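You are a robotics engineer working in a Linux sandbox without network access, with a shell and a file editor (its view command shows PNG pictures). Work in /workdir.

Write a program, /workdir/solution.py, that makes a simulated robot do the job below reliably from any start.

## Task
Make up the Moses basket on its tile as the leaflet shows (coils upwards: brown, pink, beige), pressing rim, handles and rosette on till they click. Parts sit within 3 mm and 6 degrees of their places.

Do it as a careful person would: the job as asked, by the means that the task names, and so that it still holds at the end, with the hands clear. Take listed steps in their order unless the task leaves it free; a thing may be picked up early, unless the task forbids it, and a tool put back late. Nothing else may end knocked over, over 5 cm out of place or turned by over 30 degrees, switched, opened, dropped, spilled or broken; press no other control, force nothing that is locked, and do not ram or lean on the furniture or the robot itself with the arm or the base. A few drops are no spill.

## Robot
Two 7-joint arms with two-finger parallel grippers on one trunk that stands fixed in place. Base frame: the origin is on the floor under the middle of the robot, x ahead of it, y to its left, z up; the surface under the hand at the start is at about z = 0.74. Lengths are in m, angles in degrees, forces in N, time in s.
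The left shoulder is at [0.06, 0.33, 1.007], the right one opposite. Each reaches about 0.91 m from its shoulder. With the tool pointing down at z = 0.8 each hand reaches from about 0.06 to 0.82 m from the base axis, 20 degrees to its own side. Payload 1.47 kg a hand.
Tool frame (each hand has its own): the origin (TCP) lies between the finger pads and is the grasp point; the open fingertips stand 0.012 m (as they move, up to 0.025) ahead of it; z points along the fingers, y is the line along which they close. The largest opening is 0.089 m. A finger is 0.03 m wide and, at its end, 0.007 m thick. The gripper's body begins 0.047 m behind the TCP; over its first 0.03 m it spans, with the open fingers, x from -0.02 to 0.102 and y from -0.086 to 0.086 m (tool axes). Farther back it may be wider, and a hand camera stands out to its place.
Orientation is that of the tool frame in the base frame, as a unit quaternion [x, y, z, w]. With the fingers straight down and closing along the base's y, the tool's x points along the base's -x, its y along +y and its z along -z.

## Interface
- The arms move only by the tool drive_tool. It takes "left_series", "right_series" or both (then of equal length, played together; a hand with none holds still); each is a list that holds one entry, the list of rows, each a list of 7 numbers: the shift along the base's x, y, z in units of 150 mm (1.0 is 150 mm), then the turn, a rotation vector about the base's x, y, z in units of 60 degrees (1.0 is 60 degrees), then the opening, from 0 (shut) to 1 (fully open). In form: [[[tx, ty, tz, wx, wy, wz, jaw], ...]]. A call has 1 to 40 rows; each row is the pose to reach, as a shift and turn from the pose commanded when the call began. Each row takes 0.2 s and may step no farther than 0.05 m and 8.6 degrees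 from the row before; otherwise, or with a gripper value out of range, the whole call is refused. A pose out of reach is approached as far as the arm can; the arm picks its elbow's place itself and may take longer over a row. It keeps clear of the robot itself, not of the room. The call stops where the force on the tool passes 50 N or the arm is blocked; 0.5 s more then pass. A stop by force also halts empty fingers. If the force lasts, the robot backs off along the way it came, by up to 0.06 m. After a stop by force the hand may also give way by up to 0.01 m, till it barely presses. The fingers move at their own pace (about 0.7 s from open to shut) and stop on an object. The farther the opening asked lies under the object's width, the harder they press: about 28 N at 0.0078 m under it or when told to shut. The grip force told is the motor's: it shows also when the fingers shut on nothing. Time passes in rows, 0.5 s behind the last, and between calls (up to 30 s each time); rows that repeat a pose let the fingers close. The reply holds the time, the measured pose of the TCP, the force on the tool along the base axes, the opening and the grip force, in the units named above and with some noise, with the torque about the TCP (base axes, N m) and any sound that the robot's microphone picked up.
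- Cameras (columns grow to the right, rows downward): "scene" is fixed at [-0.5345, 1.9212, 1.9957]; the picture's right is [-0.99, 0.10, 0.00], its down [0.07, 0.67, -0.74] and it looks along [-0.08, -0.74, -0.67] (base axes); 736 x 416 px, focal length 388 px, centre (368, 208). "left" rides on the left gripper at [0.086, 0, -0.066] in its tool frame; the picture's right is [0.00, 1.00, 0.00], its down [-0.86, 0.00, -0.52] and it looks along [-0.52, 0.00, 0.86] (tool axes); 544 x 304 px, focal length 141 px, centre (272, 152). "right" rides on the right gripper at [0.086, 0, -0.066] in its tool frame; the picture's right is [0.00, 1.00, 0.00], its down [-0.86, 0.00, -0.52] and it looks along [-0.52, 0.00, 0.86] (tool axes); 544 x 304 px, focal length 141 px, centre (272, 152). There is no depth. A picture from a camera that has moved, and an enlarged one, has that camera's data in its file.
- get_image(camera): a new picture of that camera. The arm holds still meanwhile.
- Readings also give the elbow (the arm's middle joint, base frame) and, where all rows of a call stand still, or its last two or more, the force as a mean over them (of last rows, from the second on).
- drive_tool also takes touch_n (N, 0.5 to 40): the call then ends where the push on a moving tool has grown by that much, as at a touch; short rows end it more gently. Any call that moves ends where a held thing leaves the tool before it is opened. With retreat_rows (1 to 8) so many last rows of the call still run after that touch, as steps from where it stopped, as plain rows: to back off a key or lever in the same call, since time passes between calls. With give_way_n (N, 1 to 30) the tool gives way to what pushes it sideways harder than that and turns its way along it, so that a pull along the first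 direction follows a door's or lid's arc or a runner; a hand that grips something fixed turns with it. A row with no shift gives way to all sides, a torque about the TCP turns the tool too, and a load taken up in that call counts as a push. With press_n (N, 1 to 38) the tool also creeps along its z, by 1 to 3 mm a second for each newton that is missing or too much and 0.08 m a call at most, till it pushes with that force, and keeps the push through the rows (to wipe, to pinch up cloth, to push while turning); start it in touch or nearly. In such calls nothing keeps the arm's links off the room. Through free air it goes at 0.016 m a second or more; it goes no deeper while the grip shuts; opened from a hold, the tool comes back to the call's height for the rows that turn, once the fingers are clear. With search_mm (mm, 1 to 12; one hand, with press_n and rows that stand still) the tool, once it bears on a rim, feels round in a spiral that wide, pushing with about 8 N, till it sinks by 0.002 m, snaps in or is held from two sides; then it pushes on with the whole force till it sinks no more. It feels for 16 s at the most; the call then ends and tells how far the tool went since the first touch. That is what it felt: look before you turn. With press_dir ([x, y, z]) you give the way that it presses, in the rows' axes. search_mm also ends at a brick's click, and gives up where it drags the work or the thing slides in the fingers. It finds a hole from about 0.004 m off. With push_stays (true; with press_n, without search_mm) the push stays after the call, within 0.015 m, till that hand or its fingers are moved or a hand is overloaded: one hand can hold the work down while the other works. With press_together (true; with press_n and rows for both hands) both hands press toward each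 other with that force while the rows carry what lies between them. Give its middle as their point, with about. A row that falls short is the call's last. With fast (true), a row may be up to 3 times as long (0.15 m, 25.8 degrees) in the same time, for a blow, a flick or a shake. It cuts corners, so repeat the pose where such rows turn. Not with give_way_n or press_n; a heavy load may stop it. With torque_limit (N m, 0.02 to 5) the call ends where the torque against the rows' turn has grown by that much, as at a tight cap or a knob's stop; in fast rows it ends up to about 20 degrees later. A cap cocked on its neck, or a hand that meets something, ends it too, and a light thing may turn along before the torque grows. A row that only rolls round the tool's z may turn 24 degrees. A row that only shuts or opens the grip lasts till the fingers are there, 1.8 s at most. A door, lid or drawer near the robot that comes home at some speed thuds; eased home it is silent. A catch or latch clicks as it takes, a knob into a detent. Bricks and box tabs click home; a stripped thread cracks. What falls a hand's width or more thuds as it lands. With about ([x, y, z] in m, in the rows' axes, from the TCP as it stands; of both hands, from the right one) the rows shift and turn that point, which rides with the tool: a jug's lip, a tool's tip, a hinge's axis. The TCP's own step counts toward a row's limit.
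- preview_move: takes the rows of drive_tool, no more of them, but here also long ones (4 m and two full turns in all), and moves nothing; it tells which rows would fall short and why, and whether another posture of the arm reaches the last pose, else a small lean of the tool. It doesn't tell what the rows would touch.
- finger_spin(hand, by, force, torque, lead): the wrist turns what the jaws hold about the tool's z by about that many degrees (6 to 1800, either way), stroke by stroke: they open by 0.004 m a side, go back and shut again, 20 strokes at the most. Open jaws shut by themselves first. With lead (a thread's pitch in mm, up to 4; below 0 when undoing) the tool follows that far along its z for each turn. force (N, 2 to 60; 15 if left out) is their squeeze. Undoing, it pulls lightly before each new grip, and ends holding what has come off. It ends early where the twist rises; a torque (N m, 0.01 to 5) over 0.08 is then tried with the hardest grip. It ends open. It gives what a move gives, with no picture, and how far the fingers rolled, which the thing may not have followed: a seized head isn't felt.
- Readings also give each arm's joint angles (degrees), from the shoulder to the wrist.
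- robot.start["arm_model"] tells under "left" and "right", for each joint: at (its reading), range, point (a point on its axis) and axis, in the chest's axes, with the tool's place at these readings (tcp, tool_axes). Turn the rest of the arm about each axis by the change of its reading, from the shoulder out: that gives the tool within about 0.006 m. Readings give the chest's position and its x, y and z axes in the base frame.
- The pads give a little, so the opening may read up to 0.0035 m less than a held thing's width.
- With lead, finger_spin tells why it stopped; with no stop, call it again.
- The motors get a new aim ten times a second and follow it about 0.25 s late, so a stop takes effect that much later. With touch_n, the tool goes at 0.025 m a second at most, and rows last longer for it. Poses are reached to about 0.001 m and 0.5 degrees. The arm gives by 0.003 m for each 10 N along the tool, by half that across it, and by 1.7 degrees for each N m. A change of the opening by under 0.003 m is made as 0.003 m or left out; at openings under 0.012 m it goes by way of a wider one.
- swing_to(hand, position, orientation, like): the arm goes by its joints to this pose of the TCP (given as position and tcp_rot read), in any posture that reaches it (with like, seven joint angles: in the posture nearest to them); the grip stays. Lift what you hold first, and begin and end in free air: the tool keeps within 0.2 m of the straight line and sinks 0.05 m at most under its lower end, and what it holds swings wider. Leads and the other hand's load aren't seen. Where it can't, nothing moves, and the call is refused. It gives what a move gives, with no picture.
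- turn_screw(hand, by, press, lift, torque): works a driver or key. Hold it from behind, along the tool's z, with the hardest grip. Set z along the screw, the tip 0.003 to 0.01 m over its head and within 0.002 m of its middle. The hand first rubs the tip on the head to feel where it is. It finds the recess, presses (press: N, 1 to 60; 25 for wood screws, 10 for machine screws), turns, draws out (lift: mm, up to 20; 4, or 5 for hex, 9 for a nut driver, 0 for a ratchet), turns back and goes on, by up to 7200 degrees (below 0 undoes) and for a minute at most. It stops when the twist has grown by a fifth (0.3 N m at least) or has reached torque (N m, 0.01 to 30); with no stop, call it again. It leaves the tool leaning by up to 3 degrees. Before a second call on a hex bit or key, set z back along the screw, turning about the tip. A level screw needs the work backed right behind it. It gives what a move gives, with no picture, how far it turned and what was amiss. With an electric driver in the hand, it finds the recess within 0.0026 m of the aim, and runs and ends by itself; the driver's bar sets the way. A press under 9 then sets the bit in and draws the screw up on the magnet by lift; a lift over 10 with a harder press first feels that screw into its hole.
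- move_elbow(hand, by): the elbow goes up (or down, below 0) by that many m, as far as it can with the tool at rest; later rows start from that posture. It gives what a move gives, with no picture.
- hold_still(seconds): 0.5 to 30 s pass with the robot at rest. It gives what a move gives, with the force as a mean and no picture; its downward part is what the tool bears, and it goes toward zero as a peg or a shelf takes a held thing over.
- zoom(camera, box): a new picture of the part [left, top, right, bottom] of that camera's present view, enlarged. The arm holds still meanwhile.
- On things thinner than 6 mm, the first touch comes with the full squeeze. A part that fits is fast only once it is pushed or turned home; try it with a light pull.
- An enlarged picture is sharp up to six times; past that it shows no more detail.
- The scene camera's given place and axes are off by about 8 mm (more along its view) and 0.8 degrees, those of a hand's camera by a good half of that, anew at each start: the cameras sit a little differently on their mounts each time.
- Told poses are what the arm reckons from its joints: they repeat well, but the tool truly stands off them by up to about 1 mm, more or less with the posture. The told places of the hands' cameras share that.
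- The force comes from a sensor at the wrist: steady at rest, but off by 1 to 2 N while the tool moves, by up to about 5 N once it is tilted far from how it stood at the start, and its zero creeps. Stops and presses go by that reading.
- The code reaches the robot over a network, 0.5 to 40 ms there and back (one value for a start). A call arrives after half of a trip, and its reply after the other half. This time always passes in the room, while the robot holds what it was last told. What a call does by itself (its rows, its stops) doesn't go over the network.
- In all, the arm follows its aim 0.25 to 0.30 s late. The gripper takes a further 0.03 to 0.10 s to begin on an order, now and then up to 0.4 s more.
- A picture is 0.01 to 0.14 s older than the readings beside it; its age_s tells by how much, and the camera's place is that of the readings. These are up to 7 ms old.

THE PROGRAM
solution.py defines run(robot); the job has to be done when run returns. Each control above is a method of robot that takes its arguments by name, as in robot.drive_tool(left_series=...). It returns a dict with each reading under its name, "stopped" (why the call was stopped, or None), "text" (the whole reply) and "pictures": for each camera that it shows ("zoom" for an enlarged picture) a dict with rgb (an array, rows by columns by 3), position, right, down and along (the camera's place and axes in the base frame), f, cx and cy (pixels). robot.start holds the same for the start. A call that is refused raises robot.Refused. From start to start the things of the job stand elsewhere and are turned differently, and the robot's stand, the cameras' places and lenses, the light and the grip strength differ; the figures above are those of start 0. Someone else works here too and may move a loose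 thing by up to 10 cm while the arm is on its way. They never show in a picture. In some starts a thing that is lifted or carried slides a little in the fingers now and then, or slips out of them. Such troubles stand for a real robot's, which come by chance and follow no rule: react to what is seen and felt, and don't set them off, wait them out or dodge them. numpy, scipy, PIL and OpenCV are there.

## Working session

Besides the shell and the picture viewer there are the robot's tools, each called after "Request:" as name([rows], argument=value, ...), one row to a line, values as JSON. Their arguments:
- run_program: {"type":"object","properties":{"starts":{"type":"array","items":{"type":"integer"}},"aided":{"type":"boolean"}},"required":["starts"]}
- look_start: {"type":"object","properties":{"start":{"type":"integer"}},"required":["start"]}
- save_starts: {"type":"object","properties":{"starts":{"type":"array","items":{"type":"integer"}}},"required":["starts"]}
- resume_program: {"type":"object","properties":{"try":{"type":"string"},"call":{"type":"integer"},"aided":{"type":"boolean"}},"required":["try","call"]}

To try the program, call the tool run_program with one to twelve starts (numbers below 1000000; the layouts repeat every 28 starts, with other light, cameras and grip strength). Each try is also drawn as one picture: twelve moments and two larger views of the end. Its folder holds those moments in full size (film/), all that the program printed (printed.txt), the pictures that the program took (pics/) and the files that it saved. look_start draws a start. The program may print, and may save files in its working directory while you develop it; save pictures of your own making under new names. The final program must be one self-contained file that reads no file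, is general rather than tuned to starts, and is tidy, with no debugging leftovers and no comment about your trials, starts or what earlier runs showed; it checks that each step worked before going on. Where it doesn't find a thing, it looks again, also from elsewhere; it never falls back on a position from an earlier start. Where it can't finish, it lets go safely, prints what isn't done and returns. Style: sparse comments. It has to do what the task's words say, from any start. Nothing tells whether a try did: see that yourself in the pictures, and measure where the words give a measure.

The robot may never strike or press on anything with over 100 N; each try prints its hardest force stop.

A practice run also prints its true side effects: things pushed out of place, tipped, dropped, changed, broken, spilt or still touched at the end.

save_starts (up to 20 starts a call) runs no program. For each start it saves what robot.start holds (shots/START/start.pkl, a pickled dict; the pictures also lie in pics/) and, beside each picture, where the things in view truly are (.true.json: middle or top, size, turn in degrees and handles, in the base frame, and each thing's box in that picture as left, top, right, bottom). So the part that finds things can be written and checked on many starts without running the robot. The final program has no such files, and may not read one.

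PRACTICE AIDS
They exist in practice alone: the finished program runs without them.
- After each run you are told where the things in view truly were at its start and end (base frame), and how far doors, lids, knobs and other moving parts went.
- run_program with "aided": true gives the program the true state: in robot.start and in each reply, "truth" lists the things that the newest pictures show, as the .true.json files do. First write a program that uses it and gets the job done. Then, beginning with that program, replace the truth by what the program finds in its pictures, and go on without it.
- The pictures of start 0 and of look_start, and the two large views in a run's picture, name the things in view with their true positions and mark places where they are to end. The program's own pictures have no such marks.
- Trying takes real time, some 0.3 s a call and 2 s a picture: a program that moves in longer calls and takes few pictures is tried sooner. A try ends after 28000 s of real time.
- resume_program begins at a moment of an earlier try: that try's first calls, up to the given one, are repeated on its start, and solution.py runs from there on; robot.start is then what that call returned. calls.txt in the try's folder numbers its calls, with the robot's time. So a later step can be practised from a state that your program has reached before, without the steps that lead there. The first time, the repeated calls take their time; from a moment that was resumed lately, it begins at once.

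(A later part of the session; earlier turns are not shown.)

```bash
cd /workdir && cat src/i_job.py
```

```text
# ---------------------------------------------------------------- getting about and looking

HOLDING = 0.7
SIDES = [(270, 12, 0.2, -6), (180, -15, 0.22, -12), (90, 12, 0.2, -6), (180, 15, 0.2, -4), (20, 5, 0.2, -6)]
TILE_SIDES = [(270, 0, 0.17, 0), (270, -10, 0.15, -20), (180, -25, 0.16, -6),
              (180, 0, 0.17, 0), (90, -15, 0.28, -16), (90, 0, 0.17, 0)]


def lose(part, why):
    part.lost, part.placed = True, False
    return Trouble(f'the {part.name} {why}')


class Looker(Scene):
    def __init__(self, robot):
        super().__init__([Hand(robot, 'right'), Hand(robot, 'left')])
        self.rounds = 0

    def go(self, hand, target):
        for _ in range(2):
            path = self.route(hand, target)
            if path:
                done = hand.drive(path)
            else:
                hand.line(at_height(hand.aim, max(hand.aim[2, 3], 0.95)))
                done = hand.swing(at_height(target, max(target[2, 3], 0.95))) and hand.line(target)
            self.check_hold(hand)
            if done:
                return
        raise Trouble(f'the {hand.side} arm did not get where it should')

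    def park(self, hand):
        if gap(hand.aim, hand.home)[0] > 0.01:
            hand.line(at_height(hand.aim, max(hand.aim[2, 3], 0.97)))
            if not hand.swing(hand.home):
                self.go(hand, hand.home)

    def use(self, hand):
        for other in self.hands:
            if other is not hand:
                self.park(other)

    def check_hold(self, hand):
        if hand.load and hand.squeeze < HOLDING / 2:
            (part, held), hand.load = hand.load, None
            part.pose = hand.pose @ held
            raise lose(part, 'slipped out')

    def overview(self):
        """Pictures of the whole bench, each time from other places."""
        aside = 0.03 * np.array([np.sin(2.4 * self.rounds), np.sin(1.3 * self.rounds)])
        self.rounds += 1
        pictures, rows = [], [0.38, 0.56, 0.73]
        for hand, columns in zip(self.hands[::-1], ((0.31,), (-0.41, -0.06))):
            self.use(hand)
            hand.line(at_height(hand.aim, max(hand.aim[2, 3], 0.97)))
            hand.asked = WIDEST
            hand.line(hand.aim)
            for y in columns:
                for x in rows:
                    point = np.r_[np.add((x, y), aside), 0.75]
                    if hand.swing(camera_view(point, 180, -15, 0.33, -16)):
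                        hand.rest()
                        pictures.append((hand, hand.look(point, 0.31)))
                rows.reverse()
        return pictures

    def around(self, point, span, sides, hand=None):
        """Pictures of a point from several sides, each given as for camera_view."""
        hand = hand or min(self.hands, key=lambda h: np.linalg.norm(point - h.chain.shoulder))
        self.use(hand)
        hand.line(at_height(hand.aim, max(hand.aim[2, 3], 0.87)))
        hand.asked, pictures, things = WIDEST, [], self.things()
        for yaw, pitch, distance, aside in sides:
            views = (camera_view(point, yaw + more, pitch + lean, distance, aside)
                     for lean in (0, 15, -15, -30, -45) for more in (0, 30, -30, 60, -60))
            view = next((T for T in views if self.fits(T, WIDEST, WIDEST, things, 0.015, 0.015) and hand.reaches(T)), None)
            if view is not None:
                self.go(hand, view)
                pictures.append(hand.look(point, span))
        return pictures

    def find_tile(self, pictures, board):
        slab_ = Part('tile', TILE, 'white', (0, 0, 0))
        found = [r for picture in pictures for r in spot(slab_, picture, Bench(board), 1)]
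        return slab_.nearest(max(found, key=lambda r: r[0])[1], board) if found else None

    def begin(self):
        """Finds the bench and the parts, and how the cameras sit on their mounts."""
        for _ in range(3):
            views = self.overview()
            pictures = [picture for _, picture in views]
            board = find_board(pictures, 0.75)
            tile = None if board is None else self.find_tile(pictures, board)
            if tile is not None:
                self.bench = Bench(board, tile)
                if all(self.true_up(hand) for hand in self.hands):
                    break
        else:
            raise Trouble('the tile was not found')
        for hand, picture in views:
            picture.camera = shift(*hand.bias) @ picture.told @ hand.fix
        board = find_board(pictures, self.bench.tile[2, 3] + TILE.low[2])
        board = self.bench.board if board is None else board
        board = fit(BOARD, board, pictures, (5, 5, 0.01, 0.01, 0.01, 1), (8, 5, 3, 2), only=('green',))[0]
        self.bench = Bench(board, self.bench.tile)
        self.survey(pictures)

    def true_up(self, hand):
        """Calibrates a hand's camera on the tile, and feels how high the tile is."""
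        first = hand is self.hands[0]
        pictures = self.around(self.bench.tile[:3, 3], 0.19, TILE_SIDES, hand)
        if len(pictures) < 3:
            return False
        hand.fix, tile, quality = calibrate(pictures, self.bench.tile, (5 if first else 0.5) * MM)
        places = [tile @ shift(x, -0.03) @ down(180) for x in (0, -0.03, -0.055)]
        place = next((T for T in places if hand.reaches(lifted(T, 0.024), lifted(T, 0.08))), None)
        if quality > 0.6 and place is not None:
            hand.fix, tile, quality = calibrate(pictures, at_height(tile, self.feel(hand, place)), 0.1 * MM)
        if first:
            self.bench.tile = tile
        elif quality > 0.6:
            more = np.clip(self.bench.tile[:3, 3] - tile[:3, 3], -3 * MM, 3 * MM)
            hand.bias, hand.aim = hand.bias + more, shift(*more) @ hand.aim
            hand.rest()
        return quality > 0.6

    def feel(self, hand, place):
        """The height of a surface, by a touch with the fingertips."""
        hand.asked = 0.02
        above = lifted(place, fingertip(hand.asked) + 0.006)
        self.go(hand, lifted(above, 0.05))
        hand.line(above)
        if hand.line(lifted(above, -0.012), 0.5 * MM, touch_n=3, settle=0):
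            raise Trouble('the tile was not felt')
        hand.rest()
        z = hand.pose[2, 3] - fingertip(hand.opening)
        hand.line(lifted(above, 0.06))
        return z

    def survey(self, pictures=None, but=None):
        """Finds the parts that are still loose."""
        pictures = pictures or [picture for _, picture in self.overview()]
        known = [part for part in self.parts if part.placed or part is but]
        loose = [part for part in self.parts if part not in known]
        taken = [footprint(part.shape, part.pose) for part in known]
        for part, pose in zip(loose, sort_out(loose, pictures, self.bench, taken)):
            part.pose, part.lost = pose, pose is None

    def refine(self, part, pose, pictures):
        """Fits a loose part's outline, lying flat if that suits; gives the quality and the pose."""
        others, reaches = self.bodies(part), (4, 2.5, 1.5, 1, 0.8)
        best, quality = fit(part.shape, pose, pictures, (3, 3, 1.5, 4, 4, 8), reaches, others)
        flat = self.bench.settle(part, best)
        if flat is not None:
            flat, other = fit(part.shape, flat, pictures, (3, 3, 0.1, 0.2, 0.2, 8), reaches[1:], others)
            if other > quality - 0.12:
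                best, quality = part.nearest(flat, best), max(quality, other)
        if part.shape is RIM:
            best = rim_way(best, pictures)
        return quality, best

    def sight(self, hand, part):
        """Looks for a part about where it was last seen."""
        others, span = [footprint(*body) for body in self.bodies(part)], 2 * part.shape.radius + 0.06

        def spots(picture):
            return [pose for score, pose in spot(part, picture, self.bench, 4)
                    if score > 0.35 and not any(overlap(footprint(part.shape, pose), area) for area in others)]

        def tries():
            picture = hand.look(part.middle(), span)
            yield picture, [part.pose] + spots(picture)[:2]
            for pose in spots(hand.look(part.middle(), 0.3)):
                yield hand.look(part.middle(pose), span), [pose]

        for picture, poses in tries():
            quality, pose = max((self.refine(part, T, [picture]) for T in poses), key=lambda r: r[0])
            if quality > 0.6:
                part.pose = part.nearest(pose, part.pose)
                return picture
        raise lose(part, 'is not where it was')

    def hunt(self, part, near):
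        """Looks from several sides for a part that may have fallen anyhow near a point."""
        near = np.r_[near[:2], min(near[2], self.bench.tile[2, 3] + 0.015)]
        pictures, others = self.around(near, 0.26, SIDES), self.bodies(part)
        if len(pictures) < 2:
            return False
        poses = [self.seat(part)] * int(np.linalg.norm(near - self.bench.tile[:3, 3]) < 0.12)
        poses += guesses(part, pictures, self.bench, others, near)
        found = [fit(part.shape, T, pictures, (4, 4, 4, 10, 10, 10), (4, 2.5, 1.5, 1), others) for T in poses]
        found = [(T, quality) for T, quality in found if quality > 0.55 and self.bench.sunk(part, T) < 3 * MM]
        if not found:
            return False
        pose = max(found, key=lambda r: r[1])[0]
        part.pose, part.lost = rim_way(pose, pictures) if part.shape is RIM else pose, False
        part.placed = self.seated(part, part.pose)
        if part.placed:
            part.pose = part.nearest(part.pose, self.seat(part))
        return True

    def seated(self, part, pose):
        distance, angle = gap(part.nearest(pose, self.seat(part)), self.seat(part))
        return distance < 3 * MM and angle < 6

    def find(self, part):
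        """Looks for a lost part where it was, then all over the bench, then at the basket."""
        if part.pose is not None and self.hunt(part, part.middle()):
            return
        self.survey()
        if not (part.pose is not None and self.hunt(part, part.middle())
                or self.hunt(part, self.bench.tile[:3, 3])):
            raise lose(part, 'was not found')

    def carry_along(self, motion):
        self.bench.tile = motion @ self.bench.tile
        for part in self.parts:
            if part.placed:
                part.pose = motion @ part.pose

    def follow(self, hand):
        """Measures anew, with this hand's camera, what the next part goes on; tells whether it is there."""
        built = self.built()
        shape, pose = built[4 if len(built) > 4 else 0] if built else (TILE, self.bench.tile)
        others = [body for body in built if body[0] is not shape]
        others += [(hand.load[0].shape, hand.pose @ hand.load[1])] if hand.load else []
        picture = hand.look(apply(pose, shape.middle), 0.14 if built else 0.22)
        seen, quality = fit(shape, pose, [picture], (2, 2, 0.01, 0.01, 0.01, 2), others=others,
                            only=None if built else ('marble',))
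        if quality > 0.55:
            self.carry_along(seen @ inv(pose))
        return quality > 0.55

    def find_basket(self):
        """Finds the tile anew, with the basket on it."""
        pictures = [picture for _, picture in self.overview()]
        tile = self.find_tile(pictures, self.bench.board)
        if tile is None:
            raise Trouble('the tile was not found')
        self.carry_along(at_height(tile, self.bench.tile[2, 3]) @ inv(self.bench.tile))
        close = self.around(self.bench.tile[:3, 3], 0.2, SIDES[:3])
        tile = fit(TILE, self.bench.tile, close, (5, 5, 0.01, 0.01, 0.01, 5), (8, 4, 2, 1, 0.8), self.built(), ('marble',))[0]
        self.carry_along(tile @ inv(self.bench.tile))
        for part in self.parts[:4] if not self.parts[4].placed else ():
            if part.placed and fit(part.shape, self.seat(part), close, (2, 2, 0.5, 1, 1, 3), others=self.bodies(part))[1] < 0.4:
                lose(part, 'has come off')
        self.survey(pictures)


# ---------------------------------------------------------------- the job

SEARCH = [[(0, 0, 0), (1, 0, 0), (-1, 0, 0), (0, 0.9, 0), (0, -0.9, 0)],
          [(0, 0, 0), (0.8, 0.7, 0), (-0.8, -0.7, 0), (0.8, -0.7, 0), (-0.8, 0.7, 0), (1.8, 0, 0), (-1.8, 0, 0)],
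          [(0, 0, 1.5), (0, 0, -1.5), (1, 0, 1.5), (-1, 0, -1.5), (1, 0, -1.5), (-1, 0, 1.5)],
          [(1.7, 0.9, 0), (-1.7, -0.9, 0), (1.7, -0.9, 0), (-1.7, 0.9, 0), (0, 1.7, 0), (0, -1.7, 0),
           (2.7, 0, 0), (-2.7, 0, 0)]]


class Job(Looker):
    def __init__(self, robot):
        super().__init__(robot)
        self.shaken, self.retaken = False, []

    # ---- taking a part

    def approach(self, part):
        """Brings a hand over a part; gives the hand, the grip, whether it leads to the seat, and a picture."""
        for again in range(4):
            way = self.plan(part)
            if way is None:
                self.failed = []
                raise lose(part, 'lies where it cannot be gripped')
            hand, part.pose, grip, ready = way
            planned = part.pose @ grip.tool
            self.use(hand)
            hand.asked = WIDEST
            self.go(hand, self.view_above(hand, planned))
            picture = self.sight(hand, part)
            tool = part.pose @ grip.tool
            distance, angle = gap(tool, planned)
            if (distance < 0.0015 and angle < 2) or (
                    (ready or again) and distance < 0.03 and angle < 25
                    and self.can_grip(hand, tool, grip, self.things(part), 1.5 * MM, -0.5 * MM)):
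                return hand, grip, ready, picture
        raise lose(part, 'keeps moving')

    def take(self, part):
        """Grips and lifts a part; gives the hand and whether the part can be fitted in that grip."""
        hand, grip, ready, picture = self.approach(part)
        view, tool, hand.asked = hand.aim, part.pose @ grip.tool, grip.wide
        back = fingertip(grip.width) - apply(inv(grip.tool), part.shape.points)[:, 2].min() + 0.012
        back = min(back, 0.05)
        hand.line(tool @ shift(z=-back), 0.03)
        pictures = [picture, hand.look(part.middle(), 2 * part.shape.radius + 0.02)]
        quality, pose = self.refine(part, part.pose, pictures[1:])
        if quality < 0.45 or gap(pose, part.pose)[0] > 0.006 or gap(pose, part.pose)[1] > 20:
            hand.line(view)
            raise lose(part, 'has moved')
        part.pose = part.nearest(self.refine(part, pose, pictures)[1], part.pose)
        tool = part.pose @ grip.tool
        hand.line(tool @ shift(z=0.006 - back), settle=0)
        try:
            self.reach_down(hand, part, grip)
            self.close(hand, part, grip)
        except Trouble:
            self.failed.append(tool)
            hand.line(hand.aim @ shift(z=-back), 0.01)
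            self.survey(but=part)
            raise
        self.gauge(hand, (2, 0.5, 0.2, 1.5, 2, 3))
        hand.first_hold = hand.load[1]
        hand.line(lifted(hand.aim, 0.03), 0.01)
        self.check_hold(hand)
        return hand, ready

    def reach_down(self, hand, part, grip):
        """Brings the open fingers round a part. Near the bench they feel for it, which gives the part's height."""
        tool = part.pose @ grip.tool
        room, left = self.clearance(tool, grip.wide), self.clearance(tool, grip.width)
        if left > 0.005:
            hand.line(tool, 0.003, touch_n=5)
            error = hand.pose[2, 3] - tool[2, 3]
        else:
            hand.line(lifted(tool, 0.003 - room), 0.003, touch_n=4, settle=0)
            hand.line(lifted(tool, -0.003 - room), 0.6 * MM, touch_n=2)
            error = hand.pose[2, 3] - tool[2, 3] + room
        self.note('reach', round(error / MM, 1), 'left', round(left / MM, 1))
        if error > 0.0025 or np.linalg.norm((hand.pose - tool)[:2, 3]) > 0.004:
            raise Trouble(f'the fingers met something by the {part.name}')
        if left <= 0.005:
            error = max(error, -0.0015)
            part.pose = lifted(part.pose, error)
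            hand.line(lifted(tool, error - min(left, 1.2 * MM if part.shape is HANDLE else 0)), 0.002)

    def close(self, hand, part, grip):
        """Shuts the fingers lightly, since the lining and the rim give."""
        firm = 0.004 if part.shape in (HOOD, ROSETTE) else 0.002
        for under in (-0.0015, firm, firm + 0.0035):
            hand.jaws(grip.width - under)
            if hand.squeeze > HOLDING and under > 0:
                break
        if hand.squeeze < HOLDING or hand.opening > grip.width + 0.005 or hand.opening < MM:
            hand.jaws(grip.wide)
            raise Trouble(f'the fingers did not shut on the {part.name}')
        held = inv(hand.pose) @ part.pose
        held[1, 3] = inv(grip.tool)[1, 3]
        hand.load, hand.grip, hand.first_hold = (part, held), grip, held

    def gauge(self, hand, slack=(0.7, 0.5, 1.0, 0.7, 4, 1.5)):
        """Measures how the held part sits in the fingers, where it may have slid."""
        self.check_hold(hand)
        part, held = hand.load
        shape, others = part.shape, self.bodies()
        if shape in (LINING, RIM) and hand.grip.width > 0.04:
            shape = shape.squashed(min(1.0, hand.opening / hand.grip.width))
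        picture = hand.look(part.middle(hand.pose @ held), 2 * shape.radius + 0.025)
        tool, pads = picture.tool, picture.tool @ shift(z=fingertip(hand.opening) - 0.004)
        pose, quality = fit(shape, tool @ held, [picture], slack, others=others, axes=pads)
        slid, better = fit(shape, pose, [picture], (3, 0.5, 4, 1.5, 10, 4), (7, 4, 2.5, 1.5, 1, 0.8), others, axes=pads)
        if better > max(quality + 0.1, 0.65):
            pose, quality = slid, better
        if shape in (HOOD, HANDLE):
            beads, good = fit(shape, pose, [picture], (slack[0], 0.5, 0.01, 0.01, 0.01, 1), (1, 0.8), others, ('wood',), pads)
            pose = beads if good > 0.6 else pose
        if quality > 0.3:
            hand.load = part, inv(tool) @ pose

    def let_go(self, hand, spare=0.008):
        part, held = hand.load
        part.pose, hand.load, self.failed = hand.pose @ held, None, []
        hand.jaws(hand.opening + spare)

    def lay_down(self, hand):
        """Lays the held part where it can be taken better."""
        self.use(hand)
        self.gauge(hand)
        (part, held), things = hand.load, self.things()
        pose = self.better_place(hand, part, held, hand.grip, things)
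        if pose is None:
            pose = self.better_place(hand, part, held, hand.grip, things, anywhere=True)
        if pose is None:
            return self.put_back(hand)
        tool = pose @ inv(held)
        self.go(hand, lifted(tool, 0.014))
        hand.line(lifted(tool, -0.001), 0.001, touch_n=2)
        self.check_hold(hand)
        self.let_go(hand)
        part.pose = pose
        hand.line(hand.aim @ shift(z=-0.015), 0.005, settle=0)
        hand.line(lifted(hand.aim, 0.045), 0.02)

    def put_back(self, hand):
        """Sets the held part down on a free spot, however it is held."""
        part, held = hand.load
        spots = self.free_spots(part, hand.pose[:2, 3], self.things())
        places = (shift(*xy - part.middle(hand.aim @ held)[:2]) @ hand.aim for xy in spots)
        self.go(hand, next((T for T in places if hand.reaches(T)), hand.aim))
        hand.line(at_height(hand.aim, self.bench.table), 0.002, touch_n=2)
        self.let_go(hand)
        hand.line(hand.aim @ shift(z=-0.05), 0.01)
        part.lost = True

    def meeting(self, giver, taker):
        """Where one hand can hold out a handle, and the handle's pose there."""
        part, held = giver.load
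        grip, things = fitting_grips(part)[0], self.things()
        for rise, x, y, yaw in itertools.product((0.06, 0.09, 0.13), (0.40, 0.44, 0.36), (0, 0.08, -0.08),
                                                 (0, 20, -20)):
            give = shift(x, y, self.bench.table + rise) @ down(yaw - 90 * giver.outward, 35)
            for pose in part.alike(give @ held):
                take = pose @ grip.tool
                if (giver.reaches(give) and taker.reaches(take, take @ shift(z=-0.08))
                        and self.fits(give, 0.028, 0.04, things, 0.01, 0.01)
                        and self.fits(take, 0.0, 0.02, things, 0.01, 0.01)):
                    return give, pose
        raise Trouble('there is no room to pass a handle over')

    def hand_over(self, giver):
        """Passes a handle, taken flat by its beads, to the other hand, which takes it by its arch."""
        taker = next(hand for hand in self.hands if hand is not giver)
        part = giver.load[0]
        grip = fitting_grips(part)[0]
        give, pose = self.meeting(giver, taker)
        self.go(giver, give)
        taker.asked = 0.06
        self.go(taker, lifted(pose @ grip.tool @ shift(z=-0.08), 0.1))
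        taker.line(pose @ grip.tool @ shift(z=-0.04))
        try:
            giver.rest()
            self.gauge(giver)
            pose = part.nearest(giver.pose @ giver.load[1], pose)
            picture = taker.look(part.middle(pose), 0.05)
            seen, quality = fit(HANDLE, pose, [picture], (1, 1, 1, 1, 1, 1), only=('brown',))
            part.pose = seen if quality > 0.7 else pose
            taker.asked, tool = grip.wide, part.pose @ grip.tool
            taker.line(tool @ shift(z=-0.022))
            taker.line(tool, 0.002, touch_n=3)
            self.close(taker, part, grip)
        except Trouble:
            taker.line(taker.aim @ shift(z=-0.04))
            self.park(taker)
            raise
        self.let_go(giver, 0.012)
        giver.line(giver.aim @ shift(z=-0.05), 0.02)
        self.park(giver)
        return taker

    # ---- fitting a part

    def fitting_pose(self, hand):
        """The tool's pose with the held part on its seat."""
        part, held = hand.load
        seat = self.seat(part)
        return min((T @ inv(held) for T in part.alike(seat)), key=lambda T: gap(T, seat @ down(180))[1])

    def fit_on(self, hand):
        part = hand.load[0]
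        over = part.entry + (0.016 if part.bedding else 0.007)
        self.go(hand, lifted(self.fitting_pose(hand), over + 0.007))
        hand.snapped, slack = False, (0.7, 0.5, 1.0, 0.7, 4, 1.5)
        for misses in SEARCH:
            hand.line(lifted(self.fitting_pose(hand), over), 0.005)
            self.gauge(hand, slack)
            self.shaken = not self.follow(hand)
            if self.shaken:
                raise Trouble('the basket has moved')
            self.check_slide(hand)
            shorts = []
            for x, y, yaw in misses:
                seat = self.seat(part)
                shorts.append(self.lower(hand, seat @ level(x * MM, y * MM, 0, yaw) @ inv(seat) @ self.fitting_pose(hand)))
                if shorts[-1] is None:
                    return self.release(hand)
            hand.load = part, shift(z=max(shorts[-3:]) - part.entry) @ hand.load[1]
            slack = (2, 0.5, 0.05, 0.7, 4, 1.5)
        raise Trouble(f'the {part.name} does not go on')

    def check_slide(self, hand):
        """A part that has slid in the fingers is taken anew, unless a touch can tell how far."""
        part, held = hand.load
        distance, angle = gap(held @ hand.grip.tool, np.eye(4))
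        slid = part.bedding and gap(held, hand.first_hold)[0] > 1.5 * MM
        if (slid or angle > 15 or distance > 0.009) and self.retaken.count(part) < 2:
            self.retaken.append(part)
            raise Trouble(f'the {part.name} has slid in the fingers')

    def lower(self, hand, target):
        """Lowers the held part onto its seat. If it does not go on, lifts it off and gives how short it stopped."""
        part = hand.load[0]
        start, end = lifted(target, part.entry + 0.002), lifted(target, -0.002)
        if part.bedding:
            end = at_height(target, self.bench.tile[2, 3] + (PIN_TOP + 1.5) * MM + fingertip(hand.opening))
            start = at_height(start, max(start[2, 3], end[2, 3] + MM))
        arrived = hand.line(hand.creep(start) @ end, MM, touch_n=2.0)
        self.check_hold(hand)
        if arrived and not part.bedding:
            self.gauge(hand, (0.5, 0.5, 4, 0.7, 4, 1.5))
        short = (hand.pose @ hand.load[1])[2, 3] - self.seat(part)[2, 3]
        self.note('short', round(short / MM, 1), 'of', round(part.entry / MM, 1), 'off',
                  (inv(self.seat(part)) @ hand.pose @ hand.load[1])[:2, 3] / MM)
        if short < part.entry - 0.0025 or (arrived and part.bedding):
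            return None
        hand.line(at_height(hand.aim, max(start[2, 3], hand.pose[2, 3] + 0.001) + 0.002), 0.002)
        return short

    def release(self, hand):
        part = hand.load[0]
        if part.shape is HANDLE:
            hand.press()
        self.let_go(hand)
        part.pose, part.clicked = self.seat(part), hand.snapped
        hand.line(lifted(hand.aim, 0.045), 0.008)
        self.inspect(hand, part)

    def press_home(self, part):
        """Presses on a part till it clicks: on the rim's four middle pins, on the rosette, or holding a handle."""
        grip = {RIM: Grip(0, 13.2, 45), ROSETTE: Grip(0, 11.5, 0), HANDLE: fitting_grips(part)[0]}[part.shape]
        hand = min(self.fitters(part), key=lambda h: gap(h.aim, part.pose)[0])
        if gap(hand.aim, part.pose)[0] > 0.1:
            self.use(hand)
            self.go(hand, lifted(self.seat(part) @ grip.tool, 0.05))
            self.inspect(hand, part)
        tool = min((T @ grip.tool for T in part.alike(part.pose)), key=lambda T: gap(T, self.seat(part) @ grip.tool)[1])
        hand.asked, hand.snapped = grip.wide if part.shape is HANDLE else grip.width, False
        hand.line(lifted(tool, 0.025))
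        if part.shape is HANDLE:
            hand.line(hand.creep(lifted(tool, 0.02), 0.004) @ tool, 0.002, touch_n=3)
            hand.jaws(0.0)
            hand.press()
            hand.jaws(grip.wide)
        elif not hand.line(hand.creep(lifted(tool, 0.005), 0.004) @ lifted(tool, -0.003), 0.0007, touch_n=3):
            hand.press()
        part.clicked = hand.snapped
        hand.line(lifted(hand.aim, 0.04), 0.008)
        self.inspect(hand, part)

    def inspect(self, hand, part):
        """Checks that a part lies on its seat."""
        hand.jaws(WIDEST)
        part.placed = False
        self.shaken = not self.follow(hand) and not part.clicked
        seat = self.seat(part)
        picture = hand.look(part.middle(seat), 2 * part.shape.radius + 0.025)
        pose, quality = fit(part.shape, seat, [picture], (2, 2, 0.02, 0.05, 0.05, 3),
                            others=self.built() + [(TILE, self.bench.tile)])
        self.note('seated', part.name, (inv(seat) @ pose)[:3, 3] / MM, np.degrees(rotvec(inv(seat) @ pose)), quality)
        enough = 0.35 if part.bedding else 0.5 if part.shape in (HOOD, HANDLE, ROSETTE) else 0.6
        if quality > enough and self.seated(part, pose):
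            part.pose, part.placed = pose, True
        elif part.clicked:
            part.pose, part.placed = seat, True
        else:
            part.pose = seat
            raise lose(part, 'is not on its seat')

    def note(self, *words):
        pass

    def empty_hands(self):
        for hand in self.hands:
            if hand.load:
                self.lay_down(hand)

    def step(self):
        """Does the next thing that the leaflet's first unfinished part needs."""
        self.empty_hands()
        if self.shaken:
            self.find_basket()
            self.shaken = False
        part = self.unfinished()[0]
        if part.lost:
            self.find(part)
        if not part.placed:
            hand, ready = self.take(part)
            if ready:
                self.fit_on(self.hand_over(hand) if hand.grip is PASSING_GRIP else hand)
        elif part.click:
            self.press_home(part)

    def unfinished(self):
        return [part for part in self.parts if not part.placed or part.click and not part.clicked]

    def work(self):
        tries, why = {part: 0 for part in self.parts}, 'it would not go'
        while self.unfinished():
            part = self.unfinished()[0]
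            tries[part] += 1
            if tries[part] > 10:
                raise Trouble(why)
            try:
                self.step()
            except Trouble as trouble:
                why = trouble
                self.note('TROUBLE', trouble)


def run(robot):
    job = Job(robot)
    try:
        job.begin()
        job.work()
    except Trouble as trouble:
        print('Not done:', ', '.join(part.name for part in job.unfinished()), '-', trouble)
    for step in [job.empty_hands] + [lambda hand=hand: job.park(hand) for hand in job.hands]:
        try:
            step()
        except Trouble as trouble:
            print('While clearing away,', trouble)
```

```bash
cd /workdir && cat src/a_head.py src/b2_gripper.py src/b_kin.py src/c_shapes.py src/d_vision.py
```

```text
"""Makes up the Moses basket on its tile, finding every part with the hand cameras."""
import copy
import itertools

import cv2
import numpy as np
from scipy import ndimage
from scipy.spatial import cKDTree
from scipy.spatial.transform import Rotation

MM = 0.001
UP = np.array([0.0, 0.0, 1.0])


class Trouble(Exception):
    """A step did not work out."""


# ---------------------------------------------------------------- poses (4x4)

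def shift(x=0.0, y=0.0, z=0.0):
    T = np.eye(4)
    T[:3, 3] = x, y, z
    return T


def turn(axis, degrees):
    T = np.eye(4)
    T[:3, :3] = Rotation.from_euler(axis, degrees, degrees=True).as_matrix()
    return T


def twist(v):
    T = shift(*v[:3])
    T[:3, :3] = Rotation.from_rotvec(v[3:6]).as_matrix()
    return T


def inv(T):
    out = np.eye(4)
    out[:3, :3] = T[:3, :3].T
    out[:3, 3] = -T[:3, :3].T @ T[:3, 3]
    return out


def apply(T, points):
    return np.asarray(points) @ T[:3, :3].T + T[:3, 3]


def rotvec(R):
    return Rotation.from_matrix(R[:3, :3]).as_rotvec()


def gap(A, B):
    """Distance in m and angle in degrees between two poses."""
    return np.linalg.norm(A[:3, 3] - B[:3, 3]), np.degrees(np.linalg.norm(rotvec(inv(A) @ B)))


def yaw_of(T):
    return np.degrees(np.arctan2(T[1, 0], T[0, 0]))


def tilt_of(T):
    return np.degrees(np.arccos(np.clip(T[2, 2], -1, 1)))


def wrap(degrees, period=360.0):
    return (degrees + period / 2) % period - period / 2


def lifted(T, dz):
    return shift(z=dz) @ T


def at_height(T, z):
    return lifted(T, z - T[2, 3])


def level(x, y, z, yaw=0.0):
    return shift(x, y, z) @ turn('z', yaw)


def down(yaw=0.0, pitch=0.0):
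    """Tool pointing down, its camera looking towards yaw; pitch leans the fingers that way."""
    return turn('z', yaw) @ turn('y', 180 - pitch)


MOUNT = shift(0.0863, 0.0, -0.0661) @ turn('y', -31.15) @ turn('z', 90)
WIDEST = 0.089


def fingertip(opening):
    """How far the fingertips stand ahead of the TCP; the linkage swings them forward as it shuts."""
    return np.sqrt(0.055 ** 2 - (opening / 2 - 0.0089) ** 2) - 0.03004


def gripper_boxes(shut, wide, margin=0.0, camera=False):
    """Boxes in the tool frame that hold the gripper at all openings from shut to wide."""
    tip = max(fingertip(shut), fingertip(wide))
    back = min(fingertip(shut), fingertip(wide))
    boxes = []
    for x, y, z0, z1 in ((0.015, 0.007, back - 0.040, tip), (0.010, 0.0125, back - 0.040, tip - 0.005),
                         (0.016, 0.024, back - 0.058, tip - 0.037)):
        boxes += [((-x, shut / 2, z0), (x, wide / 2 + y, z1)), ((-x, -wide / 2 - y, z0), (x, -shut / 2, z1))]
    span = 0.05 + 0.4 * wide
    boxes += [((-0.016, -span, -0.08), (0.016, span, tip - 0.056))]
    if camera:
        boxes += [((-0.02, -0.055, -0.077), (0.104, 0.055, -0.047)), ((-0.045, -0.055, -0.25), (0.104, 0.055, -0.07))]
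    return [(np.array(low) - margin, np.array(high) + margin) for low, high in boxes]


def box_corners(low, high):
    return np.array(np.meshgrid(*zip(low, high))).reshape(3, -1).T


# ---------------------------------------------------------------- kinematics

class Chain:
    """An arm's joints, to tell beforehand which poses it reaches and in which posture."""

    def __init__(self, model, chest):
        self.at = np.radians(model['at'])
        self.low, self.high = np.radians(model['range']).T
        self.points = np.array(model['point']) + chest
        self.axes = np.array(model['axis'])
        self.axes /= np.linalg.norm(self.axes, axis=1)[:, None]
        self.cross = [np.cross(np.eye(3), a) for a in self.axes]
        self.tool = shift(*(np.array(model['tcp']) + chest))
        self.tool[:3, :3] = Rotation.from_matrix(np.array(model['tool_axes']).T).as_matrix()
        self.shoulder = self.points[0]
        self.sense = np.sign(self.axes[0, 2])
        self.roll_sense = np.sign(self.axes[6] @ self.tool[:3, 2])

    def forward(self, q):
        T = np.eye(4)
        points, axes = np.empty((7, 3)), np.empty((7, 3))
        for i, d in enumerate(q - self.at):
            points[i] = T[:3, :3] @ self.points[i] + T[:3, 3]
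            axes[i] = T[:3, :3] @ self.axes[i]
            K, step = self.cross[i], np.eye(4)
            step[:3, :3] += np.sin(d) * K + (1 - np.cos(d)) * K @ K
            step[:3, 3] = self.points[i] - step[:3, :3] @ self.points[i]
            T = T @ step
        return T @ self.tool, points, axes

    def solve(self, target, margin=10.0):
        """The elbow-up posture for a pose, or None if it has no room to spare there."""
        out = target[:3, 3] - 0.25 * target[:3, 2] - self.shoulder
        if np.linalg.norm(out) > 0.76:
            return None
        q = np.radians([0.0, 10.0, 0.0, 100.0, 0.0, 70.0, 0.0])
        q[0] = self.sense * np.arctan2(out[1], out[0])
        rest = inv(self.forward(q)[0]) @ target
        q[6] = self.roll_sense * np.arctan2(rest[1, 0] - rest[0, 1], rest[0, 0] + rest[1, 1])
        free = [0, 1, 3, 4, 5, 6]
        for _ in range(40):
            T, points, axes = self.forward(q)
            error = np.r_[target[:3, 3] - T[:3, 3], 0.3 * rotvec(target @ inv(T))]
            if np.linalg.norm(error) < 0.5 * MM:
                break
            J = np.vstack([np.cross(axes, T[:3, 3] - points).T, 0.3 * axes.T])[:, free]
            step = np.linalg.solve(J.T @ J + 1e-4 * np.eye(6), J.T @ error)
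            q[free] += step * min(1.0, 0.4 / np.abs(step).max())
        else:
            return None
        q = (q + np.pi) % (2 * np.pi) - np.pi
        room = np.degrees(np.minimum(q - self.low, self.high - q)).min()
        if room < margin or np.linalg.norm(points[4] - self.shoulder) > self.stretch:
            return None
        return q

    @property
    def stretch(self):
        upper, fore = self.points[3] - self.points[0], self.points[4] - self.points[3]
        return np.linalg.norm(upper) + np.linalg.norm(fore) - 0.008


# ---------------------------------------------------------------- shapes (given in mm)

class Shape:
    """A mesh of coloured sheets, each a grid of points that is closed along its first axis."""

    def __init__(self, *sheets):
        points, quads, edges, colours = [], [], [], []
        for grid, colour in sheets:
            n, m = grid.shape[:2]
            index = len(points) + np.arange(n * m).reshape(n, m)
            after, before = np.roll(index, -1, 0), np.roll(index, 1, 0)
            closed = np.allclose(grid[:, 0], grid[:, -1])
            up = np.r_[1:m, 1 if closed else m - 2]
            under = np.r_[m - 2 if closed else 1, 0:m - 1]
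            quads.append(np.stack([index[:, :-1], after[:, :-1], after[:, 1:], index[:, 1:]], -1))
            round_ = np.stack([index, after, index[:, up], after[:, up],
                               index[:, under], after[:, under]], -1)
            along = np.stack([a[:, s] for a in (index, after, before)
                              for s in (np.s_[:-1], np.s_[1:])], -1)
            edges += [round_[:, :m - closed], along]
            points += list(grid.reshape(-1, 3) * MM)
            colours += list(np.broadcast_to(colour, (n, m)).ravel())
        self.points, self.colours = np.array(points), np.array(colours)
        self.quads = np.vstack([q.reshape(-1, 4) for q in quads])
        self.edges = np.vstack([e.reshape(-1, 6) for e in edges])
        self.low, self.high = self.points.min(0), self.points.max(0)
        self.middle = (self.low + self.high) / 2
        self.radius = np.linalg.norm(self.points - self.middle, axis=1).max()
        self.cloud = self.sprinkle(max(0.8 * MM, self.radius / 65))

    def squashed(self, share):
        shape = copy.copy(self)
        shape.points = self.points * (1, share, 1)
        return shape

    def sprinkle(self, spacing):
        """Points all over the surface."""
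        cloud = []
        for a, b, c, d in self.points[self.quads]:
            n, m = (int(np.linalg.norm(side, axis=1).max() / spacing) + 1
                    for side in ([b - a, c - d], [d - a, c - b]))
            s, t = np.mgrid[0:n + 1, 0:m + 1].reshape(2, -1, 1) / np.reshape([n, m], (2, 1, 1))
            cloud.append((a + s * (b - a)) * (1 - t) + (d + s * (c - d)) * t)
        cloud = np.vstack(cloud)
        return cloud[np.unique(np.round(cloud / spacing), axis=0, return_index=True)[1]]


def oval(profile, colour, power=2.0, at=(0, 0), count=48):
    """Superellipses with the half axes and heights of a profile."""
    t = np.linspace(0, 2 * np.pi, count, endpoint=False)
    c, s = np.cos(t), np.sin(t)
    r = (np.abs(c) ** power + np.abs(s) ** power) ** (-1 / power)
    return np.stack([np.stack([at[0] + a * r * c, at[1] + b * r * s, z + 0 * t], -1)
                     for a, b, z in profile], 1), colour


def turned(profile, colour, at=(0, 0), z=0.0):
    return oval([(r, r, z + h) for r, h in profile], colour, at=at, count=16)


def ring(a, b, a_in, b_in, height, power, edge, colour):
    return oval([(a_in, b_in, 0), (a - edge, b - edge, 0), (a, b, edge), (a, b, height - edge),
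                 (a - edge, b - edge, height), (a_in, b_in, height), (a_in, b_in, 0)], colour, power)


def cushion(a, b, height, power, edge, colour):
    return oval([(0, 0, 0), (a - edge, b - edge, 0), (a, b, edge), (a, b, height - edge),
                 (a - 0.3 * edge, b - 0.3 * edge, height - 0.3 * edge), (a - edge, b - edge, height),
                 (a / 2, b / 2, height), (0, 0, height)], colour, power)


def pin(at, z, r=1.5, height=6.0, tip=0.8, taper=1.5, colour='wood'):
    return turned([(r, 0), (r, height - taper), (tip, height), (0, height)], colour, at, z)


def bead(at, r=4.1, height=9.0, foot=3.2, neck=2.7, low=1.5, high=1.7):
    return turned([(0, 0), (foot, 0), (r, low), (r, height - high), (neck, height), (0, height)],
                  'wood', at)


def arch(half, foot, spring, top, r):
    t = np.linspace(0, np.pi, 11)
    path = np.vstack([[half, foot], np.c_[half * np.cos(t), spring + (top - spring) * np.sin(t)],
                      [-half, foot]])
    out = np.vstack([[1, 0], np.c_[np.cos(t), np.sin(t)], [-1, 0]])
    rows = []
    for a in np.linspace(0, 2 * np.pi, 8, endpoint=False):
        xz = path + r * np.cos(a) * out
        rows.append(np.c_[xz[:, 0], np.full(len(xz), r * np.sin(a)), xz[:, 1]])
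    return np.array(rows), 'brown'


def canopy(half, pivot, rise, depth, front, back, power):
    rib = np.radians(np.linspace(back, 90, 9))
    t = np.linspace(0, np.pi, 17)
    c, s = np.cos(t), np.sin(t)
    r = (np.abs(c) ** power + np.abs(s) ** power) ** (-1 / power)
    rows = []
    for angles, less, lead in ((rib, 0.0, front), (rib[::-1], 2.0, front)):
        rows += [np.c_[lead * np.sin(a) - (depth - less) * r * s * np.cos(a), (half - less) * r * c,
                       pivot + (rise - less) * r * s * np.sin(a)] for a in angles]
    return np.array(rows), 'gingham'


def slab(a, b, height, colour):
    """A block that hangs from z = 0; only its upper edges have its colour."""
    corners = np.array([(-a, -b, 0), (a, -b, 0), (a, b, 0), (-a, b, 0)], float)
    rows = [corners * 0 - height * UP, corners - height * UP, corners, corners * 0]
    return np.stack(rows, 1), ['shade', 'shade', colour, colour]


# ---------------------------------------------------------------- pictures and outlines

class Picture:
    """A hand camera's picture with the camera's corrected place."""

    def __init__(self, data, fix, bias, opening, cast):
        self.rgb = np.asarray(data['rgb']).astype(np.float32)
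        self.f, self.centre = data['f'], np.array([data['cx'], data['cy']]) - 0.5
        self.told = shift(*(data['position'] + bias))
        axes = np.array([data['right'], data['down'], data['along']]).T
        self.told[:3, :3] = Rotation.from_matrix(axes).as_matrix()
        self.tool = self.told @ inv(MOUNT)
        self.camera = self.told @ fix
        self.opening = opening
        self.size = np.array(self.rgb.shape[1::-1])
        self.cast = colour_cast(self.rgb, cast)

    def pixels(self, local):
        return self.centre + self.f * local[..., :2] / np.maximum(local[..., 2:], 0.01)

    def project(self, points):
        return self.pixels(apply(inv(self.camera), points))

    def inside(self, uv, margin=0.0):
        return ((uv >= margin) & (uv <= self.size - 1 - margin)).all(-1)

    def ground(self, z):
        """The corners of the box on a level plane that the picture covers."""
        uv = box_corners((0, 0, 1), (*self.size, 1))[:, :2]
        rays = np.c_[(uv - self.centre) / self.f, np.ones(len(uv))] @ self.camera[:3, :3].T
        ways = rays[:, :2] / np.maximum(-rays[:, 2:], 0.1) * (self.camera[2, 3] - z)
        xy = self.camera[:2, 3] + np.clip(ways, -0.4, 0.4)
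        return xy.min(0), xy.max(0)

    def sample(self, uv, image=None):
        return cv2.remap(self.rgb if image is None else image, uv.astype(np.float32), None,
                         cv2.INTER_LINEAR, borderMode=cv2.BORDER_REPLICATE)

    def finger_mask(self):
        mask = np.zeros(self.rgb.shape[:2], np.uint8)
        if self.opening is not None:
            for low, high in gripper_boxes(self.opening, self.opening, 1.2 * MM):
                uv = self.project(apply(self.tool, box_corners(low, high)))
                cv2.fillConvexPoly(mask, cv2.convexHull(np.round(uv).astype(np.int32)), 1)
        return mask


def tone(rgb, weight=0.35):
    """Log brightness (weighted) and the two log colour ratios."""
    r, g, b = np.moveaxis(np.log(rgb + 8.0), -1, 0)
    return np.stack([weight * (r + g + b) / 3, r - g, b - g], -1)


def colour_cast(rgb, otherwise):
    """How the light and the camera tint a picture, judged by the green board."""
    shades = tone(cv2.blur(rgb, (5, 5))[::4, ::4], 0.0).reshape(-1, 3)
    green = shades[(shades[:, 1] < -0.09) & (shades[:, 2] < -0.06)]
    return np.median(green, 0) - (0, -0.19, -0.17) if len(green) > 0.08 * len(shades) else otherwise


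def paint(size, polygons, depths, values):
    image = np.full(size[::-1], -1, np.int32)
    polygons = np.round(np.clip(polygons, -4000, 4000) * 8).astype(np.int32)
    for i in np.argsort(-depths):
        cv2.fillConvexPoly(image, polygons[i], int(values[i]), shift=3)
    return image


def outline(shape, pose, picture, others=(), spacing=1.0 * MM):
    """Points on a shape's visible outline: edge indices, shares along them and outward normals."""
    to_camera = inv(picture.camera)
    local = apply(to_camera @ pose, shape.points)
    uv = picture.pixels(local)
    e = shape.edges
    along = uv[e[:, 1]] - uv[e[:, 0]]
    length = np.linalg.norm(along, axis=1)
    normal = np.c_[along[:, 1], -along[:, 0]] / np.maximum(length, 1e-9)[:, None]
    middle = (uv[e[:, 0]] + uv[e[:, 1]]) / 2
    one, two = (np.sum(((uv[e[:, k]] + uv[e[:, k + 1]]) / 2 - middle) * normal, 1) for k in (2, 4))
    folds = np.flatnonzero((one * two > 0) & (length > 1e-3))
    scale = picture.f / local[:, 2].mean()
    ends = np.cumsum(length[folds])
    steps = np.arange(0.5, ends[-1] / (spacing * scale)) * spacing * scale
    k = np.searchsorted(ends, steps)
    edge, share = folds[k], ((ends[k] - steps) / length[folds[k]])[:, None]
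    normal = -normal[edge] * np.sign(one[edge])[:, None]
    point = local[e[edge, 0]] * (1 - share) + local[e[edge, 1]] * share
    where = picture.pixels(point)

    faces = np.vstack([local[shape.quads]] + [apply(to_camera @ T, s.points)[s.quads] for s, T in others])
    ids = paint(picture.size, picture.pixels(faces), faces[:, :, 2].mean(1), np.arange(len(faces)))
    outside = np.clip(np.round(where + 2.0 * normal).astype(int), 0, picture.size - 1)
    face = ids[outside[:, 1], outside[:, 0]]
    plane = np.cross(faces[face, 2] - faces[face, 0], faces[face, 3] - faces[face, 1])
    ray = np.c_[(outside - picture.centre) / picture.f, np.ones(len(face))]
    depth = np.sum(plane * faces[face].mean(1), 1) / (np.sum(plane * ray, 1) + 1e-15)
    depth = np.clip(depth, faces[face, :, 2].min(1), faces[face, :, 2].max(1))
    own = face < len(shape.quads)
    alike = own & (shape.colours[shape.quads[face * own, 0]] == shape.colours[e[edge, 0]])
    keep = (face < 0) | ((depth > point[:, 2] + 0.5 * MM) & ~alike)
    keep &= picture.inside(where, 4) & (picture.finger_mask()[outside[:, 1], outside[:, 0]] == 0)
    return edge[keep], share[keep], normal[keep]


def find_edges(picture, where, normal, colours, reach, scale):
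    """Searches along the normals for where each colour ends; gives offsets in px and strengths."""
    width = int(np.clip(round(0.8 * MM * scale), 2, 5))
    n = int(np.ceil(reach * scale)) + width + 1
    s = np.arange(-n, n + 1, dtype=float)
    tangent = normal[:, ::-1] * [1, -1]
    lines = where[:, None] + s[None, :, None] * normal[:, None]
    rgb = np.mean([picture.sample(lines + t * 0.3 * MM * scale * tangent[:, None])
                   for t in (-2, -1, 0, 1, 2)], 0)
    total = np.cumsum(np.pad(rgb, ((0, 0), (1, 0), (0, 0))), 1)
    means = (total[:, width:] - total[:, :-width]) / width
    inner, outer = means[:, :-width - 1], means[:, width + 1:]
    s = s[width:-width]
    score = np.zeros(inner.shape[:2])
    for colour in set(colours):
        mine = colours == colour
        weight = 0.6 if colour in ('wood', 'white') else 0.3
        own = np.median(tone(inner[mine, 0 if colour in ('marble', 'green') else len(s) // 2 - 1], weight), 0)
        apart = [np.linalg.norm(tone(side[mine], weight) - own, axis=-1) for side in (outer, inner)]
        score[mine] = np.minimum(apart[0], 0.6) - np.minimum(apart[1], 0.6)
    best = np.argmax(score * np.exp(-0.5 * (s / (reach * scale)) ** 2), 1)
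    rows = np.arange(len(best))
    contrast = inner[rows, best] - outer[rows, best]
    slope = -np.gradient(np.einsum('nsc,nc->ns', rgb, contrast), axis=1)[:, width:-width]
    slope = np.maximum(slope, 0) ** 2 + 1e-6
    offset = s[best]
    for _ in range(3):
        w = slope * np.exp(-0.5 * ((s - offset[:, None]) / (0.6 * width)) ** 2)
        offset = (w * s).sum(1) / w.sum(1)
    return offset, score[rows, best]


def match(shape, pose, picture, reach, others=(), only=None):
    """Outline points of a shape and where the picture shows them."""
    edge, share, normal = outline(shape, pose, picture, others, min(1.0 * MM, shape.radius / 30))
    colours = shape.colours[shape.edges[edge, 0]]
    if only is not None:
        edge, share, normal, colours = (a[np.isin(colours, only)] for a in (edge, share, normal, colours))
    if len(edge) < 8:
        return None
    ends = shape.edges[edge, :2]
    points = shape.points[ends[:, 0]] * (1 - share) + shape.points[ends[:, 1]] * share
    where = picture.project(apply(pose, points))
    scale = picture.f / apply(inv(picture.camera) @ pose, shape.middle)[2]
    offset, strength = find_edges(picture, where, normal, colours, reach, scale)
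    return dict(picture=picture, points=points, normal=normal, scale=scale, ends=ends, share=share,
                seen=where + offset[:, None] * normal, weight=np.clip((strength - 0.03) / 0.15, 0, 1))


def misfit(m, pixels):
    """Distances in mm between matched outline points and their edges."""
    return np.sum((pixels - m['seen']) * m['normal'], 1) / m['scale'] / MM


def adjust(v, place, matches, reach, noise):
    """Robust steps on the unknowns v, each expected within about 1 of 0; place(v) is the shape's pose.

    Blur may swell or shrink the whole outline a little. Gives v and the share of the outline that lies on an edge.
    """
    if not matches:
        return v, 0.0

    def errors(v):
        T = place(v[1:])
        return 0.1 * v[0] + np.concatenate([misfit(m, m['picture'].project(apply(T, m['points']))) for m in matches])

    v, weight = np.r_[0.0, v], np.concatenate([m['weight'] for m in matches])
    for _ in range(4):
        r = errors(v)
        J = np.stack([(errors(v + d) - r) / 1e-3 for d in 1e-3 * np.eye(len(v))], 1)
        w = weight / (1 + (r / (0.35 * reach)) ** 2) ** 2 / (noise * reach) ** 2
        v = v - np.linalg.solve(J.T @ (J * w[:, None]) + np.eye(len(v)), J.T @ (w * r) + v)
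    return v[1:], float(np.mean((np.abs(errors(v)) < max(0.5, 0.6 * reach)) & (weight > 0.2)))


def fit(shape, pose, pictures, slack, reaches=(3, 2, 1.2, 0.8, 0.8), others=(), only=None, axes=None):
    """Refines a pose on outlines. slack: its expected error along (mm) and about (degrees) some axes."""
    slack = np.r_[np.array(slack[:3]) * MM, np.radians(slack[3:])]
    axes = shift(*apply(pose, shape.middle)) if axes is None else axes

    def place(v):
        return axes @ twist(v * slack) @ inv(axes) @ pose

    v, quality = np.zeros(6), 0.0
    for reach in reaches:
        matches = [match(shape, place(v), p, reach * MM, others, only) for p in pictures]
        v, quality = adjust(v, place, [m for m in matches if m], reach, 0.6)
    return place(v), quality
```

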